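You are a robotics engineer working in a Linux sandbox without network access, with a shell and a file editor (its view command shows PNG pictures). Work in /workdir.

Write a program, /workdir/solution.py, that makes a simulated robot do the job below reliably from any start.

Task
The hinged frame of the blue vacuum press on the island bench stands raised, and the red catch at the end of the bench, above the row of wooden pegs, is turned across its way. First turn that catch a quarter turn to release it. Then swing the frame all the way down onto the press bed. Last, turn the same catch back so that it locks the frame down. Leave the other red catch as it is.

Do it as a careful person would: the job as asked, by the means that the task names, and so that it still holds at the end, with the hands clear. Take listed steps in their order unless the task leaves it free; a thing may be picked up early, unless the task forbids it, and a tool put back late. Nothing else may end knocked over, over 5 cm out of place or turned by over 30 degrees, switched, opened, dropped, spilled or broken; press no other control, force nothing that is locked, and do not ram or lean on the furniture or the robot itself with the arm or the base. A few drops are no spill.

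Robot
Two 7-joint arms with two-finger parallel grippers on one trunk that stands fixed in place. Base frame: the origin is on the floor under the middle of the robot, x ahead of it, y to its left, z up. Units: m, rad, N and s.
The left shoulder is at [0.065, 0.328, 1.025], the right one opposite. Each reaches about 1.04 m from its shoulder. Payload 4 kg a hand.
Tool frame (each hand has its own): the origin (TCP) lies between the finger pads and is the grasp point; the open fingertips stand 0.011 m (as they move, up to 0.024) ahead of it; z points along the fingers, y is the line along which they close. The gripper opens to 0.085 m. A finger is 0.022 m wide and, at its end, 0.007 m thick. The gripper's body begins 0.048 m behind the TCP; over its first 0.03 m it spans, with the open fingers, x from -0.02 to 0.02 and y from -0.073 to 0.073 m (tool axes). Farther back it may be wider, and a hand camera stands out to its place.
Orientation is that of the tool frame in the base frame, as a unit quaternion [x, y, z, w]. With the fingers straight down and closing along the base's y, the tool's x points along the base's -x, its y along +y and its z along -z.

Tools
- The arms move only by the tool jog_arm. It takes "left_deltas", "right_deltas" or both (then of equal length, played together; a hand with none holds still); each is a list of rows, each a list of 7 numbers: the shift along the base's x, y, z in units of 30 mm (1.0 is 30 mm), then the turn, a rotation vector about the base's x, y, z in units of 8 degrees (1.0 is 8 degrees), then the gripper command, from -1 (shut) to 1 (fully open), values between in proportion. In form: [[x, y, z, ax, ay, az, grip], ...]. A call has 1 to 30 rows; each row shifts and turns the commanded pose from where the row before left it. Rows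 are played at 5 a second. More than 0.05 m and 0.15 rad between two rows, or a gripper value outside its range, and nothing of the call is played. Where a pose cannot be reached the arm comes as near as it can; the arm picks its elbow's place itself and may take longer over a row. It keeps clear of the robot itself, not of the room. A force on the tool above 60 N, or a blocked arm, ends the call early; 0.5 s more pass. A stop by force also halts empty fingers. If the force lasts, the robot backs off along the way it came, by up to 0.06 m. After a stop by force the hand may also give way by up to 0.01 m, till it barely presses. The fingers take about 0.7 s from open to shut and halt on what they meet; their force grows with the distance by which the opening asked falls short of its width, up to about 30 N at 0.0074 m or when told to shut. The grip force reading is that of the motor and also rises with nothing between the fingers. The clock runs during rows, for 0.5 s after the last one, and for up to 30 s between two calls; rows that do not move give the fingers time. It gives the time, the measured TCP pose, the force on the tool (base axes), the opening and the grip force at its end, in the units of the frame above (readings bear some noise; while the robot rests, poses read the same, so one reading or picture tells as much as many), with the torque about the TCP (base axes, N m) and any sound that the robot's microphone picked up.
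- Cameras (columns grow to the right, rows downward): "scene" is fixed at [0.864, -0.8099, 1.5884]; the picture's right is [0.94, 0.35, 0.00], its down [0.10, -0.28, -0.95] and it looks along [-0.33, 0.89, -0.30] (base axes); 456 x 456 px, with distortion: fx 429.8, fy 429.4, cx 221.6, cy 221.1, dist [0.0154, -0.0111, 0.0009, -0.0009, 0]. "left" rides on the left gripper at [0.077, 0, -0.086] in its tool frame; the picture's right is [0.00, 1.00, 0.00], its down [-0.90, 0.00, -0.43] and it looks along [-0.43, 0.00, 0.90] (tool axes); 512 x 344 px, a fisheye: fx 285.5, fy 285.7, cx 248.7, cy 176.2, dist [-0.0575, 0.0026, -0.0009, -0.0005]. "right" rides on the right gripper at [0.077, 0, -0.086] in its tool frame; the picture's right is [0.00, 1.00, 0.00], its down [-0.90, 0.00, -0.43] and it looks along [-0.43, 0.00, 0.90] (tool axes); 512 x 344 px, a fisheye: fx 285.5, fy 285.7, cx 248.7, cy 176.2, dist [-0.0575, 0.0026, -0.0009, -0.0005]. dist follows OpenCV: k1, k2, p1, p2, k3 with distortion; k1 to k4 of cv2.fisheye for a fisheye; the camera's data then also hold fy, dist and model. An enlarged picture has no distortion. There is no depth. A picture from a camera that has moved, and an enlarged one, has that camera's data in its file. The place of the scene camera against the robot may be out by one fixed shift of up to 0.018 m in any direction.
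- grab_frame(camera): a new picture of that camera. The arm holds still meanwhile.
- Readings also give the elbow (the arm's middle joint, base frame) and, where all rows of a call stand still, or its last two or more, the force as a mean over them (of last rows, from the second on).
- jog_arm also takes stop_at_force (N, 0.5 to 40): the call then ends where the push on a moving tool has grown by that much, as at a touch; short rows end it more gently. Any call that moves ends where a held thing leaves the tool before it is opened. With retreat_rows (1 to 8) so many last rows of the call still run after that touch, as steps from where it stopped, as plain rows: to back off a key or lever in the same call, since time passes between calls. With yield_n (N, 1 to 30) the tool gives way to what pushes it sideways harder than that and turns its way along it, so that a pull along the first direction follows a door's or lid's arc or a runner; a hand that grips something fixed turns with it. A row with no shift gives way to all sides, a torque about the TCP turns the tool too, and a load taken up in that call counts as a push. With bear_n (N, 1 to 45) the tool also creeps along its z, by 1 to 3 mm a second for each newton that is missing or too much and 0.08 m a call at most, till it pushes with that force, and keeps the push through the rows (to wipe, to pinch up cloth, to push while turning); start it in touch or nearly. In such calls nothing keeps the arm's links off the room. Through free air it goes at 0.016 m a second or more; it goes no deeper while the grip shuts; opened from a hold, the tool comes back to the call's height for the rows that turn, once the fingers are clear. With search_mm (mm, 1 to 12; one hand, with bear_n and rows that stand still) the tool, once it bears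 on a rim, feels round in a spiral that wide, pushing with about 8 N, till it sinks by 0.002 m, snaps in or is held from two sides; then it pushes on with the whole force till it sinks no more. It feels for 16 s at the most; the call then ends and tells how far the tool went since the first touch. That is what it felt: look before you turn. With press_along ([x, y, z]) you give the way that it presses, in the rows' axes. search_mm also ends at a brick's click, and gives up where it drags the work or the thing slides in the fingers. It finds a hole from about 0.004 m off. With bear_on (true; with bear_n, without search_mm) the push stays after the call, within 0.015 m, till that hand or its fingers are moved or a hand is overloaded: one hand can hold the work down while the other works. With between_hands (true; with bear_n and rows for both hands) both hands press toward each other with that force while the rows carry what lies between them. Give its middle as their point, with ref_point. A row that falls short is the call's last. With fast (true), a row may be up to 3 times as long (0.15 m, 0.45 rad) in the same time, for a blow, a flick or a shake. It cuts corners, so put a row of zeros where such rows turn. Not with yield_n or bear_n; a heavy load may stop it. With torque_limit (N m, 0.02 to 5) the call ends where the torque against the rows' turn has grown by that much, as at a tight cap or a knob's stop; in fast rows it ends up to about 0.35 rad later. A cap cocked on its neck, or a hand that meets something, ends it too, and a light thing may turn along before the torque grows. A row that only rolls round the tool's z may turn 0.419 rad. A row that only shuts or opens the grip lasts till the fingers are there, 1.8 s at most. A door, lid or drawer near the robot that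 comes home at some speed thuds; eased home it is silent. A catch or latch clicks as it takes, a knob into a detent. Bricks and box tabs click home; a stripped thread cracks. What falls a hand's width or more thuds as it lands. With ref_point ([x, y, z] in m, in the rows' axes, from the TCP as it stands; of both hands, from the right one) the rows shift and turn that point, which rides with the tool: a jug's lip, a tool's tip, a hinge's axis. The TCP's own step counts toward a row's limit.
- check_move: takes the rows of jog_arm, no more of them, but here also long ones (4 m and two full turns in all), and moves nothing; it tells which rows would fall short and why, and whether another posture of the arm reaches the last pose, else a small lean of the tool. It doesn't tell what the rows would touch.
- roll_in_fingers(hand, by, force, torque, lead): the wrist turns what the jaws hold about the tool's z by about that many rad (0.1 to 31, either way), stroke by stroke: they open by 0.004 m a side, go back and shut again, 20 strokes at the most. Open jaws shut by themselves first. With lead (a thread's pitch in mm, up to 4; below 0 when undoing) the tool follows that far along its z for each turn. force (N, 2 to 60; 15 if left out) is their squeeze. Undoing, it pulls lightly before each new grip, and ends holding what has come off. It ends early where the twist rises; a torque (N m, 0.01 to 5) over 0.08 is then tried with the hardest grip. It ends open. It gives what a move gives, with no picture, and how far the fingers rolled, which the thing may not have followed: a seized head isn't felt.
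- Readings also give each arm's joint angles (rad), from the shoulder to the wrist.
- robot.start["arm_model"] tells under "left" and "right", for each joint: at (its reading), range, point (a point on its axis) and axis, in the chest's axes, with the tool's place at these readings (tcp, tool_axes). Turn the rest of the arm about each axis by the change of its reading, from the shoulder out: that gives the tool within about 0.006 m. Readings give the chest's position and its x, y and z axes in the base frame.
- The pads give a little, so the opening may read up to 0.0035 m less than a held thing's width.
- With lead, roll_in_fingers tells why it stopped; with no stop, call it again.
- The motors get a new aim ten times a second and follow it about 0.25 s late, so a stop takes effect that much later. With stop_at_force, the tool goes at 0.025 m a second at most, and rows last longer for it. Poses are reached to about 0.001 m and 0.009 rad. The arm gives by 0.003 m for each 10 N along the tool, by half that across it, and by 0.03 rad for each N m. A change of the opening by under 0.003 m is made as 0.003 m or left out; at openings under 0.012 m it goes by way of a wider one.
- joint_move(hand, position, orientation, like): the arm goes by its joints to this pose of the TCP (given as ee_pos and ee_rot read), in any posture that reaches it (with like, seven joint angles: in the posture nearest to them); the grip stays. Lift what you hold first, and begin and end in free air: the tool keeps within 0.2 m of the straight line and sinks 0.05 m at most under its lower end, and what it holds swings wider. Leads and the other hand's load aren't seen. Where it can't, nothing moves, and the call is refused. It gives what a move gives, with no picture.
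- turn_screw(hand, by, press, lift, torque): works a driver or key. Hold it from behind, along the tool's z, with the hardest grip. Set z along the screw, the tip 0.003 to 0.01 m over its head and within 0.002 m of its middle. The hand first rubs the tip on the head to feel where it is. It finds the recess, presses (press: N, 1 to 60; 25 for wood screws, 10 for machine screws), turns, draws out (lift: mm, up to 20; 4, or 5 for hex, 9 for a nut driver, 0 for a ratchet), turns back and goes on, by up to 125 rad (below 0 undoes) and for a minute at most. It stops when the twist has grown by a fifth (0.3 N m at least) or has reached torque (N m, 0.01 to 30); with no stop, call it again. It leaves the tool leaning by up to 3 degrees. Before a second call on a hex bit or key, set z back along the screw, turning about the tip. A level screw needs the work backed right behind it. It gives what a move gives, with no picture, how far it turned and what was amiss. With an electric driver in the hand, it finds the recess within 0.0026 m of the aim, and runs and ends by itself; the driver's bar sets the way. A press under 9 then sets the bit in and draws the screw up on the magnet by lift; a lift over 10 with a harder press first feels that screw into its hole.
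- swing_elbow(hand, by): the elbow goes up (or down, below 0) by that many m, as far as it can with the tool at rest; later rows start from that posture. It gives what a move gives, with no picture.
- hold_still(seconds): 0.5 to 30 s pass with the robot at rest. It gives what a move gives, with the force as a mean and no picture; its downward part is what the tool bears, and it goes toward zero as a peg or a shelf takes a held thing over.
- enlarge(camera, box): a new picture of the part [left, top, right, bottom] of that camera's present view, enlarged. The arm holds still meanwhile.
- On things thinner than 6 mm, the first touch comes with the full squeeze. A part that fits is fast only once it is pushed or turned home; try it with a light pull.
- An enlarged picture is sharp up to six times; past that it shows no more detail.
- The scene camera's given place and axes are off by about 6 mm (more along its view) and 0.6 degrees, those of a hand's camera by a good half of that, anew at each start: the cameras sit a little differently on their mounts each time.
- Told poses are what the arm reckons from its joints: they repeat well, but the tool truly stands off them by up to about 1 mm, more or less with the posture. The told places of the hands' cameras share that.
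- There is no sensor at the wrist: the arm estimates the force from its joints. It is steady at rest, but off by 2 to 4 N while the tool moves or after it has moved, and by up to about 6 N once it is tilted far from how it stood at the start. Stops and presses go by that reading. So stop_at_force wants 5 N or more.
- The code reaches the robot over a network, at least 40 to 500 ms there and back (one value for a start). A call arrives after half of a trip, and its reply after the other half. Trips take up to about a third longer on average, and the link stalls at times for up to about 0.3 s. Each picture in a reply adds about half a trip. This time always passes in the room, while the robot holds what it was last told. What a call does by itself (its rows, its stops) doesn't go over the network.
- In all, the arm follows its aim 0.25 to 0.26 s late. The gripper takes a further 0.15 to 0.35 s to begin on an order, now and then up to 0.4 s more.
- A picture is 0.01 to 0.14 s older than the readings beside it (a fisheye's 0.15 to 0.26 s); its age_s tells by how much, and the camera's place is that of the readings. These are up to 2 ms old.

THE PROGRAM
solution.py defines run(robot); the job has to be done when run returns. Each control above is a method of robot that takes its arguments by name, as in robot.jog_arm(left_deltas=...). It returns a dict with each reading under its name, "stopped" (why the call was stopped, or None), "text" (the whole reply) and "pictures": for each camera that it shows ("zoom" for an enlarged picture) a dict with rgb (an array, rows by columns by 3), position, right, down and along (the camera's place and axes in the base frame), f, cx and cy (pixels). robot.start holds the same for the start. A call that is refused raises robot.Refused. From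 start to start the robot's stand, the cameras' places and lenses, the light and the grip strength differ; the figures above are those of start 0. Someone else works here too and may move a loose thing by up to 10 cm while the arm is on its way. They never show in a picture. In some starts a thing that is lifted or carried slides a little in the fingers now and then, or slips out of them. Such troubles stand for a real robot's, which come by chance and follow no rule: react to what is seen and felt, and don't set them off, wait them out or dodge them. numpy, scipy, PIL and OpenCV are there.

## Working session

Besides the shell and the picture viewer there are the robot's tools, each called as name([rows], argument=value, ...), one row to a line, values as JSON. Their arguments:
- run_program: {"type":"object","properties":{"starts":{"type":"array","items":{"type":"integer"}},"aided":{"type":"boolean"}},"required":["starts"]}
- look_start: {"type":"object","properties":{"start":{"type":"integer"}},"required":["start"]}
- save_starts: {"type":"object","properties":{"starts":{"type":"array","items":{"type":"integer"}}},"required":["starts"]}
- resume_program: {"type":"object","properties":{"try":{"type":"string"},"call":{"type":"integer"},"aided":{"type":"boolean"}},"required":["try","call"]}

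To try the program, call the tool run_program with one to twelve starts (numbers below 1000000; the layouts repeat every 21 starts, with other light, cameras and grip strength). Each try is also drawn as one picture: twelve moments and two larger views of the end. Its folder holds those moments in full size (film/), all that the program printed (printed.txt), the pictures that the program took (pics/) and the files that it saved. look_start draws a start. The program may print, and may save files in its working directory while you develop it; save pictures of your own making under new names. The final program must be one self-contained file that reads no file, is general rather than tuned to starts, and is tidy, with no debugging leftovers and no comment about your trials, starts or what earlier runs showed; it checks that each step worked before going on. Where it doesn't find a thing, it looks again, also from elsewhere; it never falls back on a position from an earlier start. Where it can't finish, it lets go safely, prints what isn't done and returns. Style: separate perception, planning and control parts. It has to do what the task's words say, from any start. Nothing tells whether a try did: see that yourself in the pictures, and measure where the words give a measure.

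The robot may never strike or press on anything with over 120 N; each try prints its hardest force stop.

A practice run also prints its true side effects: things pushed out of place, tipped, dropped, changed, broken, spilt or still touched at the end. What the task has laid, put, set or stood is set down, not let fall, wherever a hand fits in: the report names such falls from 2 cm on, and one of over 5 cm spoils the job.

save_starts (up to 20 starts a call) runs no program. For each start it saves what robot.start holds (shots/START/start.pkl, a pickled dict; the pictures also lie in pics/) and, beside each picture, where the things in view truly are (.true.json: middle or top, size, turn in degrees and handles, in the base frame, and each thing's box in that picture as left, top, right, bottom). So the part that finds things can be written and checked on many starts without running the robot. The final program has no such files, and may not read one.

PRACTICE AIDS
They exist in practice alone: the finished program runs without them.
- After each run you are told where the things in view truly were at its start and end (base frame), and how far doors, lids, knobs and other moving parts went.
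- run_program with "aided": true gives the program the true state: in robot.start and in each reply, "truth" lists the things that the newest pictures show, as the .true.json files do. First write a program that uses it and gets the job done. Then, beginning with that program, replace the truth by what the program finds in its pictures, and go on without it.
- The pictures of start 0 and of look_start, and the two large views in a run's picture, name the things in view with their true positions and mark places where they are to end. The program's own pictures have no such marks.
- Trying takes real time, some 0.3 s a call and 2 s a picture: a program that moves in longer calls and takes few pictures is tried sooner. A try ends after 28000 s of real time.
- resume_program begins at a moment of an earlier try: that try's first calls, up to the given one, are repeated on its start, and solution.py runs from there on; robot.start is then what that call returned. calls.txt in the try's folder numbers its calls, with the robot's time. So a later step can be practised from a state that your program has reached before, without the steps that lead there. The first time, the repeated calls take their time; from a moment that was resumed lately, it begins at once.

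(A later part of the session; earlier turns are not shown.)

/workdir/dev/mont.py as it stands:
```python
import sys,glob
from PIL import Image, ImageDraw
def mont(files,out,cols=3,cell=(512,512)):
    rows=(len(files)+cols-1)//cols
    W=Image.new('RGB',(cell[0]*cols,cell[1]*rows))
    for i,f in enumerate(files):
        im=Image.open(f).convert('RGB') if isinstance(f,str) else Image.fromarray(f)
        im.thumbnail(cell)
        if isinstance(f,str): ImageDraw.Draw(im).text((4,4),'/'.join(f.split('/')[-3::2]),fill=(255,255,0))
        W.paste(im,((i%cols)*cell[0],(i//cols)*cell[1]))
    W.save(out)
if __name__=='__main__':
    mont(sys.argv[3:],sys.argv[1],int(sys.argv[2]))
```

run_program(starts=[3,4,5], aided=true)

```text
start 3: the program ran to its end; ended at 152 s after 75 calls; force stops 0; side effects: none; picture: runs/009_start3/film.png
truly, at the start (base frame, m): left press catch middle [0.515, -0.02, 1.05], turned to 0.0 degrees (shut 0.0, open 90.0); press frame middle [0.914, -0.006, 1.211], turned to 60.0 degrees (shut 0.0, open 80.0); vacuum pump switch middle [0.576, -0.174, 0.943], turned to -0.0 degrees (shut 0.0, open 50.0)
truly, at the end (base frame, m): left press catch middle [0.515, -0.02, 1.05], turned to -0.0 degrees (shut 0.0, open 90.0); press frame middle [0.827, -0.093, 1.023], turned to -0.0 degrees (shut 0.0, open 80.0); vacuum pump switch middle [0.576, -0.174, 0.943], turned to -0.0 degrees (shut 0.0, open 50.0)
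truly, parts that move: left press catch turns from 0 (shut) to 90 (open) degrees: 0 at the start, 0 to 90 on the way, -0 at the end; press frame turns from 0 (shut) to 80 (open) degrees: 60 at the start, -0 to 60 on the way, -0 at the end; vacuum pump switch turns from 0 (shut) to 50 (open) degrees: -0 at the start, -0 to -0 on the way, -0 at the end; cauls drawer slides from 0 (shut) to 238 (open) mm: 0 at the start, 0 to 0 on the way, 0 at the end; right press catch turns from 0 (shut) to 90 (open) degrees: 90 at the start, 90 to 90 on the way, 90 at the end; press vent valve turns from 0 (shut) to 90 (open) degrees: -0 at the start, -0 to -0 on the way, -0 at the end
41, 0.548, 0.485, -1.025, 1.635, -0.768] []
in right 92.3 None [0.7394, -0.1798, 1.2935] F [-1.9, -0.1, 0.3] T [-0.23, -0.2, 0.14] o 0.0288 q [0.162, 0.581, 0.546, 0.621, -0.977, 1.452, -0.717] []
jaw right 94.0 None [0.7391, -0.1803, 1.2934] F [-3.6, -0.8, 0.9] T [-0.15, -0.12, 0.04] o 0.0089 q [0.162, 0.581, 0.546, 0.625, -0.977, 1.452, -0.723] []
arc right 103.8 None [0.6728, -0.2461, 1.0914] F [1.6, 0.7, 1.6] T [0.1, 0.35, 0.21] o 0.0089 q [-0.049, 0.524, 0.374, 1.899, -1.836, 1.257, 0.777] []
home right 109.2 None [0.67, -0.2489, 1.0656] F [2.0, 2.9, 13.3] T [0.37, 0.31, -0.23] o 0.0089 q [-0.103, 0.628, 0.333, 1.951, -1.937, 1.388, 0.951] []
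jaw right 111.3 None [0.67, -0.2489, 1.0657] F [-3.3, 0.8, -1.0] T [-0.02, -0.04, -0.05] o 0.0283 q [-0.101, 0.625, 0.333, 1.953, -1.936, 1.382, 0.949] []
out right 112.8 None [0.6118, -0.3069, 1.0677] F [-0.9, 0.4, -1.4] T [-0.01, -0.05, 0.16] o 0.0283 q [-0.23, 0.553, 0.403, 2.032, -1.747, 1.475, 0.951] []
back right 118.1 None [0.359, -0.301, 1.3005] F [-0.8, -0.3, -1.5] T [0.08, -0.19, 0.01] o 0.0283 q [-0.239, -0.501, 0.41, 1.967, -0.948, 1.278, 1.374] []
ready right 120.6 None [0.36, -0.3003, 1.2999] F [-2.0, 0.0, 0.7] T [-0.15, -0.08, -0.05] o 0.0283 q [0.424, -0.698, 0.545, 1.974, -0.513, 0.902, 0.929] []
jaw left 124.1 None [0.3599, 0.3003, 1.3] F [-1.2, -0.8, -2.3] T [-0.24, -0.4, 0.06] o 0.0497 q [0.431, -0.7, 0.545, 1.974, -0.506, 0.901, 0.922] []
hover left 129.0 None [0.5115, -0.0172, 1.1317] F [1.5, -1.0, -0.5] T [0.03, 0.19, -0.14] o 0.0499 q [0.846, 0.717, 0.656, 0.595, -0.442, 1.909, 1.871] []
down left 133.6 None [0.51, -0.0154, 1.0716] F [0.2, -1.1, -0.5] T [0.13, -0.08, -0.1] o 0.0499 q [0.92, 0.679, 0.646, 0.881, -0.387, 1.674, 1.923] []
jaw left 135.6 None [0.5108, -0.0155, 1.0717] F [0.3, -0.9, -0.5] T [-0.04, -0.15, -0.12] o 0.0101 q [0.918, 0.681, 0.646, 0.88, -0.387, 1.676, 1.923] []
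turn left 141.7 None [0.5111, -0.0155, 1.0718] F [2.1, -0.5, -0.1] T [-0.03, 0.32, -0.38] o 0.0101 q [1.016, 0.749, 0.97, 0.871, -0.609, 1.752, 0.463] []
jaw left 143.4 None [0.5111, -0.0155, 1.0718] F [1.9, -0.8, -0.1] T [-0.03, 0.25, -0.11] o 0.0499 q [1.018, 0.749, 0.972, 0.873, -0.611, 1.752, 0.454] []
up left 144.8 None [0.5103, -0.0156, 1.1319] F [0.1, -0.8, -0.9] T [0.11, -0.11, -0.15] o 0.0499 q [0.918, 0.75, 0.932, 0.609, -0.63, 1.948, 0.384] []
back left 150.4 None [0.3603, 0.2994, 1.2999] F [-0.5, -1.9, -2.4] T [-0.22, -0.27, 0.08] o 0.0499 q [1.148, -0.976, 0.407, 1.972, 0.513, 0.894, -0.12] []

start 4: the program ran to its end; ended at 147 s after 75 calls; force stops 0; side effects: none; picture: runs/009_start4/film.png
truly, at the start (base frame, m): left press catch middle [0.445, 0.05, 1.05], turned to 0.0 degrees (shut 0.0, open 90.0); press frame middle [0.843, 0.065, 1.211], turned to 60.0 degrees (shut 0.0, open 80.0); vacuum pump switch middle [0.505, -0.103, 0.943], turned to -0.0 degrees (shut 0.0, open 50.0); press vent valve middle [0.735, -0.385, 0.95], turned to -0.0 degrees (shut 0.0, open 90.0)
truly, at the end (base frame, m): left press catch middle [0.445, 0.05, 1.05], turned to 0.0 degrees (shut 0.0, open 90.0); press frame middle [0.756, -0.022, 1.023], turned to -0.0 degrees (shut 0.0, open 80.0); vacuum pump switch middle [0.505, -0.103, 0.943], turned to -0.0 degrees (shut 0.0, open 50.0)
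truly, parts that move: left press catch turns from 0 (shut) to 90 (open) degrees: 0 at the start, 0 to 90 on the way, 0 at the end; press frame turns from 0 (shut) to 80 (open) degrees: 60 at the start, -0 to 60 on the way, -0 at the end; vacuum pump switch turns from 0 (shut) to 50 (open) degrees: -0 at the start, -0 to -0 on the way, -0 at the end; press vent valve turns from 0 (shut) to 90 (open) degrees: -0 at the start, -0 to -0 on the way, -0 at the end; cauls drawer slides from 0 (shut) to 238 (open) mm: 0 at the start, 0 to 0 on the way, 0 at the end; right press catch turns from 0 (shut) to 90 (open) degrees: 90 at the start, 90 to 90 on the way, 90 at the end
 0.354, 0.253, 0.96, -0.658, 1.208, -0.806] []
jaw right 91.1 None [0.6674, -0.1109, 1.2944] F [-1.9, -2.8, 2.1] T [0.07, 0.51, -0.14] o 0.0088 q [0.265, 0.353, 0.253, 0.96, -0.656, 1.211, -0.813] []
arc right 100.8 None [0.6012, -0.1772, 1.0902] F [-1.5, -4.4, 5.7] T [0.18, 0.74, 0.13] o 0.0088 q [-0.087, 0.368, 0.122, 2.164, -1.957, 1.087, 0.969] []
home right 106.3 stopped in row 23 (right hand): the force on the tool changed by as much as was asked; the commanded pose now lies on the row's line, as far along as the tool got [0.5986, -0.18, 1.0657] F [0.5, -3.9, 4.9] T [0.06, 0.71, -0.02] o 0.0088 q [-0.117, 0.487, 0.115, 2.227, -2.054, 1.253, 1.155] []
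jaw right 107.7 None [0.5989, -0.1788, 1.0652] F [-1.4, -1.4, 3.0] T [-0.18, 0.48, -0.21] o 0.0283 q [-0.112, 0.482, 0.117, 2.227, -2.056, 1.241, 1.166] []
out right 109.2 None [0.5424, -0.2348, 1.0806] F [0.5, -1.8, 3.9] T [-0.2, 0.72, 0.01] o 0.0283 q [-0.274, 0.379, 0.195, 2.318, -1.824, 1.337, 1.112] []
back right 114.3 None [0.3603, -0.3005, 1.2998] F [0.7, -2.2, 2.8] T [0.03, 0.61, 0.05] o 0.0283 q [-0.372, -0.475, 0.358, 1.97, -1.0, 1.346, 1.421] []
ready right 117.2 None [0.3599, -0.3002, 1.3001] F [-0.3, -1.7, 2.0] T [-0.04, 0.52, -0.08] o 0.0283 q [0.424, -0.696, 0.543, 1.972, -0.51, 0.906, 0.925] []
jaw left 120.4 None [0.3597, 0.3002, 1.2998] F [-1.0, 2.2, -2.5] T [-0.21, -0.04, 0.04] o 0.0497 q [0.435, -0.702, 0.545, 1.976, -0.503, 0.899, 0.918] []
hover left 125.2 None [0.4397, 0.0548, 1.1314] F [1.3, 0.1, -0.3] T [-0.17, 0.28, 0.04] o 0.0497 q [1.033, 0.414, 0.696, 1.134, -0.262, 1.677, 1.944] []
down left 129.5 None [0.4396, 0.054, 1.0719] F [2.0, -0.6, -0.1] T [-0.08, 0.33, -0.02] o 0.0497 q [1.044, 0.424, 0.665, 1.309, -0.251, 1.499, 1.957] []
jaw left 131.6 None [0.4394, 0.0542, 1.072] F [0.3, 0.1, 1.5] T [0.09, 0.44, 0.05] o 0.0101 q [1.044, 0.424, 0.665, 1.309, -0.251, 1.501, 1.955] []
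turn left 137.6 None [0.4407, 0.0544, 1.0721] F [1.1, -0.2, -0.1] T [0.12, -0.03, -0.11] o 0.0101 q [1.241, 0.508, 1.052, 1.321, -0.435, 1.552, 0.545] []
jaw left 139.2 None [0.4407, 0.0543, 1.0721] F [0.2, -0.3, -0.1] T [-0.06, 0.08, -0.04] o 0.0497 q [1.241, 0.508, 1.052, 1.321, -0.435, 1.552, 0.545] []
up left 140.5 None [0.4389, 0.0556, 1.1323] F [0.7, 0.2, -0.7] T [-0.14, 0.06, 0.04] o 0.0497 q [1.21, 0.49, 1.072, 1.141, -0.429, 1.73, 0.517] []
back left 145.1 None [0.3596, 0.2994, 1.2995] F [-1.4, 2.0, -3.2] T [-0.21, -0.24, 0.17] o 0.0497 q [1.173, -0.993, 0.398, 1.979, 0.546, 0.901, -0.157] []

start 5: the program ran to its end; ended at 143 s after 75 calls; force stops 0; side effects: none; picture: runs/009_start5/film.png
truly, at the start (base frame, m): left press catch middle [0.48, 0.015, 1.05], turned to 0.0 degrees (shut 0.0, open 90.0); press frame middle [0.878, 0.03, 1.211], turned to 60.0 degrees (shut 0.0, open 80.0); vacuum pump switch middle [0.541, -0.138, 0.943], turned to -0.0 degrees (shut 0.0, open 50.0); press vent valve middle [0.77, -0.42, 0.95], turned to -0.0 degrees (shut 0.0, open 90.0)
truly, at the end (base frame, m): left press catch middle [0.48, 0.015, 1.05], turned to 0.1 degrees (shut 0.0, open 90.0); press frame middle [0.791, -0.057, 1.023], turned to -0.0 degrees (shut 0.0, open 80.0); vacuum pump switch middle [0.541, -0.138, 0.943], turned to -0.0 degrees (shut 0.0, open 50.0)
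truly, parts that move: left press catch turns from 0 (shut) to 90 (open) degrees: 0 at the start, 0 to 90 on the way, 0.1 at the end; press frame turns from 0 (shut) to 80 (open) degrees: 60 at the start, -0 to 60 on the way, -0 at the end; vacuum pump switch turns from 0 (shut) to 50 (open) degrees: -0 at the start, -0 to -0 on the way, -0 at the end; press vent valve turns from 0 (shut) to 90 (open) degrees: -0 at the start, -0 to -0 on the way, -0 at the end; cauls drawer slides from 0 (shut) to 238 (open) mm: 0 at the start, 0 to 0 on the way, 0 at the end; right press catch turns from 0 (shut) to 90 (open) degrees: 90 at the start, 90 to 90 on the way, 90 at the end
 [0.243, 0.454, 0.417, 0.822, -0.808, 1.321, -0.74] []
jaw right 88.5 None [0.7034, -0.1447, 1.2936] F [-0.9, 1.0, -0.2] T [-0.03, 0.06, -0.17] o 0.0088 q [0.243, 0.454, 0.417, 0.824, -0.808, 1.321, -0.742] []
arc right 98.3 None [0.6371, -0.2111, 1.0906] F [-1.5, 4.1, 1.2] T [0.18, -0.12, -0.29] o 0.0088 q [-0.072, 0.445, 0.248, 2.035, -1.876, 1.175, 0.871] []
home right 103.7 stopped in row 23 (right hand): the force on the tool changed by as much as was asked; the commanded pose now lies on the row's line, as far along as the tool got [0.6345, -0.2139, 1.0654] F [0.1, 3.8, 2.1] T [0.19, 0.17, -0.08] o 0.0088 q [-0.11, 0.548, 0.225, 2.096, -1.979, 1.307, 1.047] []
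jaw right 105.1 None [0.6345, -0.2155, 1.0654] F [0.4, 1.5, 0.8] T [-0.03, -0.03, -0.21] o 0.0283 q [-0.11, 0.545, 0.23, 2.089, -1.965, 1.304, 1.052] []
out right 106.5 None [0.5784, -0.2695, 1.0806] F [0.2, 1.9, 0.4] T [0.01, -0.19, -0.36] o 0.0283 q [-0.248, 0.449, 0.298, 2.18, -1.78, 1.395, 1.018] []
back right 111.5 None [0.3598, -0.3008, 1.2991] F [-0.1, 0.5, 0.3] T [-0.02, -0.05, -0.33] o 0.0283 q [-0.309, -0.485, 0.382, 1.967, -0.972, 1.314, 1.396] []
ready right 114.1 None [0.3596, -0.3003, 1.3006] F [-0.6, 0.6, 0.2] T [-0.23, -0.18, -0.22] o 0.0283 q [0.419, -0.696, 0.539, 1.972, -0.51, 0.906, 0.925] []
jaw left 117.0 None [0.3603, 0.3003, 1.3] F [-1.1, 0.1, 0.8] T [0.04, -0.15, 0.0] o 0.0504 q [0.422, -0.696, 0.543, 1.974, -0.513, 0.902, 0.925] []
hover left 122.1 None [0.4749, 0.0205, 1.1317] F [0.7, 0.8, 1.4] T [-0.15, -0.02, 0.09] o 0.0504 q [0.948, 0.553, 0.677, 0.909, -0.342, 1.773, 1.934] []
down left 126.3 None [0.4754, 0.0199, 1.0723] F [-0.6, -1.3, 1.7] T [0.09, 0.01, 0.33] o 0.0504 q [0.979, 0.548, 0.649, 1.112, -0.321, 1.58, 1.957] []
jaw left 128.3 None [0.4751, 0.0207, 1.0726] F [-2.9, -1.1, 1.8] T [0.56, -0.03, 0.61] o 0.0101 q [0.979, 0.548, 0.651, 1.112, -0.321, 1.581, 1.951] []
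turn left 134.3 None [0.4757, 0.0207, 1.0726] F [-0.5, 2.0, 1.7] T [0.22, 0.25, 0.05] o 0.0101 q [1.133, 0.634, 1.021, 1.115, -0.525, 1.653, 0.525] []
jaw left 135.7 None [0.4757, 0.02, 1.0725] F [-0.1, -1.8, -0.1] T [0.24, 0.12, 0.06] o 0.0496 q [1.133, 0.634, 1.019, 1.114, -0.525, 1.653, 0.524] []
up left 136.9 None [0.4752, 0.0201, 1.1313] F [0.4, -0.6, 0.2] T [0.12, 0.17, 0.17] o 0.0496 q [1.08, 0.618, 1.025, 0.922, -0.532, 1.824, 0.489] []
back left 141.6 None [0.3598, 0.2999, 1.2991] F [1.2, -1.1, 0.6] T [0.03, 0.18, 0.07] o 0.0496 q [1.173, -0.991, 0.396, 1.981, 0.553, 0.902, -0.166] []
```

```bash
cd /workdir; for s in 3 4; do sed -n 10,27p runs/009_start$s/printed.txt | cut -c1-260; echo; done; ls runs/009_start4; python3 dev/mont.py tmp/a.png 4 $(ls runs/009_start4/pics/*.png | sed -n 10,29p)
```

```text
up left 39.7 None [0.5108, -0.0161, 1.1323] F [0.3, -1.8, -1.4] T [0.28, -0.02, -0.13] o 0.0499 q [0.829, 0.703, 0.574, 0.602, -0.379, 1.894, 1.861] []
back left 46.0 None [0.3596, 0.2985, 1.2995] F [-1.1, -0.7, -1.3] T [-0.09, -0.17, -0.01] o 0.0499 q [0.415, -0.698, 0.543, 1.986, -0.532, 0.897, 0.939] []
ready left 46.9 None [0.3607, 0.2998, 1.3002] F [-0.9, -1.0, -1.8] T [-0.18, -0.2, 0.05] o 0.0499 q [0.414, -0.693, 0.543, 1.974, -0.524, 0.908, 0.937] []
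jaw left 48.7 None [0.3607, 0.2998, 1.3002] F [-0.9, -1.0, -1.8] T [-0.18, -0.22, 0.03] o 0.0852 q [0.414, -0.693, 0.543, 1.974, -0.525, 0.908, 0.937] []
check every row is in reach
check every row is in reach
prerail left 55.2 None [0.6409, 0.1828, 1.308] F [-1.8, -1.1, -2.3] T [-0.3, -0.23, 0.04] o 0.0852 q [0.59, 0.185, 0.911, 1.791, -1.798, 1.098, -0.717] []
in left 60.7 None [0.6934, 0.1366, 1.3] F [-2.3, -1.0, -2.2] T [-0.25, -0.25, -0.02] o 0.0852 q [0.597, 0.323, 0.855, 1.67, -1.902, 1.047, -0.74] []
jaw left 62.8 None [0.6936, 0.137, 1.3006] F [-1.5, -2.8, -1.7] T [-0.2, -0.27, 0.44] o 0.0288 q [0.602, 0.318, 0.855, 1.67, -1.899, 1.033, -0.744] []
arc left 70.0 None [0.6101, 0.0536, 1.1936] F [0.6, 1.2, -2.2] T [-0.39, -0.32, 0.04] o 0.0288 q [0.948, 0.314, 0.885, 2.143, -2.416, 1.021, 0.321] []
jaw left 71.5 None [0.6092, 0.0528, 1.1929] F [-0.9, -1.6, -2.2] T [-0.36, -0.15, 0.05] o 0.0701 q [0.948, 0.314, 0.883, 2.143, -2.412, 1.021, 0.318] []
out left 72.6 None [0.5715, 0.0847, 1.1961] F [-0.7, -1.5, -2.4] T [-0.28, -0.26, 0.01] o 0.0701 q [0.946, 0.192, 0.908, 2.26, -2.353, 1.025, 0.38] []
back left 77.8 None [0.3605, 0.3007, 1.2998] F [-0.7, -0.7, -2.3] T [-0.15, -0.45, -0.04] o 0.0701 q [0.466, -0.716, 0.539, 1.977, -0.459, 0.874, 0.871] []
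ready left 78.9 None [0.3603, 0.3003, 1.2999] F [-1.8, -0.2, -2.5] T [-0.17, -0.47, -0.04] o 0.0701 q [0.421, -0.7, 0.536, 1.977, -0.506, 0.895, 0.916] []
prebar right 84.9 None [0.6959, -0.2232, 1.3467] F [0.7, -1.6, -1.0] T [0.0, -0.01, 0.33] o 0.0852 q [0.052, 0.534, 0.555, 0.501, -1.018, 1.627, -0.77] []
jaw right 86.8 None [0.6957, -0.2233, 1.3479] F [0.0, -0.6, -1.5] T [0.06, -0.16, 0.15] o 0.0288 q [0.044, 0.541, 0.548, 0.485, -1.025, 1.635, -0.768] []
in right 92.3 None [0.7394, -0.1798, 1.2935] F [-1.9, -0.1, 0.3] T [-0.23, -0.2, 0.14] o 0.0288 q [0.162, 0.581, 0.546, 0.621, -0.977, 1.452, -0.717] []
jaw right 94.0 None [0.7391, -0.1803, 1.2934] F [-3.6, -0.8, 0.9] T [-0.15, -0.12, 0.04] o 0.0089 q [0.162, 0.581, 0.546, 0.625, -0.977, 1.452, -0.723] []

up left 38.7 None [0.4403, 0.0554, 1.132] F [-0.2, -0.7, -0.4] T [0.0, -0.08, -0.06] o 0.0497 q [0.998, 0.41, 0.648, 1.124, -0.248, 1.681, 1.937] []
back left 44.9 None [0.36, 0.3003, 1.3001] F [-1.9, 2.3, -2.2] T [-0.1, -0.24, 0.0] o 0.0497 q [0.422, -0.698, 0.545, 1.977, -0.515, 0.901, 0.927] []
ready left 45.8 None [0.3602, 0.3001, 1.3001] F [-1.7, 2.5, -2.1] T [-0.15, -0.12, 0.15] o 0.0497 q [0.435, -0.702, 0.545, 1.977, -0.504, 0.895, 0.916] []
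jaw left 47.4 None [0.3602, 0.3001, 1.3] F [-1.8, 2.4, -2.1] T [-0.14, -0.12, 0.17] o 0.0851 q [0.435, -0.702, 0.545, 1.977, -0.504, 0.895, 0.916] []
check every row is in reach
check every row is in reach
prerail left 53.5 None [0.57, 0.2532, 1.3078] F [-3.1, 4.0, -1.2] T [-0.12, 0.09, 0.18] o 0.0851 q [0.585, 0.035, 1.073, 1.911, -1.634, 1.234, -0.698] []
in left 58.7 None [0.6233, 0.2066, 1.301] F [-3.5, 3.8, -3.1] T [-0.22, -0.06, 0.23] o 0.0851 q [0.661, 0.175, 1.068, 1.845, -1.782, 1.185, -0.696] []
jaw left 60.7 None [0.6232, 0.207, 1.3008] F [-0.2, 4.5, -1.8] T [-0.06, -0.3, 0.08] o 0.0287 q [0.661, 0.175, 1.066, 1.852, -1.791, 1.185, -0.688] []
arc left 67.9 None [0.5401, 0.1237, 1.1938] F [1.8, 5.5, -1.0] T [-0.03, -0.05, 0.39] o 0.0287 q [0.885, 0.094, 0.932, 2.36, -2.26, 1.063, 0.421] []
jaw left 69.9 None [0.5398, 0.1229, 1.1937] F [-0.8, 3.2, -2.0] T [-0.02, 0.1, 0.15] o 0.0707 q [0.885, 0.093, 0.93, 2.36, -2.258, 1.059, 0.422] []
out left 71.2 None [0.4995, 0.1544, 1.1958] F [-1.8, 2.3, -2.2] T [0.13, -0.17, 0.14] o 0.0707 q [0.845, -0.066, 0.941, 2.442, -2.136, 1.0, 0.442] []
back left 76.2 None [0.3602, 0.2994, 1.2988] F [0.1, 2.4, -3.2] T [-0.22, -0.18, -0.03] o 0.0707 q [0.438, -0.702, 0.545, 1.979, -0.504, 0.892, 0.923] []
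ready left 77.1 None [0.3597, 0.3002, 1.2998] F [-0.4, 2.6, -3.4] T [-0.14, -0.16, -0.12] o 0.0707 q [0.435, -0.702, 0.545, 1.976, -0.503, 0.899, 0.918] []
prebar right 82.6 None [0.6257, -0.1528, 1.3473] F [0.5, -1.8, 3.4] T [0.11, 0.4, 0.06] o 0.0851 q [0.202, 0.276, 0.278, 0.892, -0.667, 1.372, -0.817] []
jaw right 84.5 None [0.6254, -0.1526, 1.3475] F [0.7, -2.3, 0.4] T [0.33, 0.28, 0.12] o 0.0283 q [0.202, 0.274, 0.276, 0.894, -0.667, 1.372, -0.815] []
in right 89.6 None [0.6679, -0.1099, 1.2941] F [-0.3, -1.3, 1.1] T [0.02, 0.19, -0.03] o 0.0283 q [0.265, 0.354, 0.253, 0.96, -0.658, 1.208, -0.806] []
jaw right 91.1 None [0.6674, -0.1109, 1.2944] F [-1.9, -2.8, 2.1] T [0.07, 0.51, -0.14] o 0.0088 q [0.265, 0.353, 0.253, 0.96, -0.656, 1.211, -0.813] []

calls.txt
film
film.png
log.pkl
pics
printed.txt
solution.py
```

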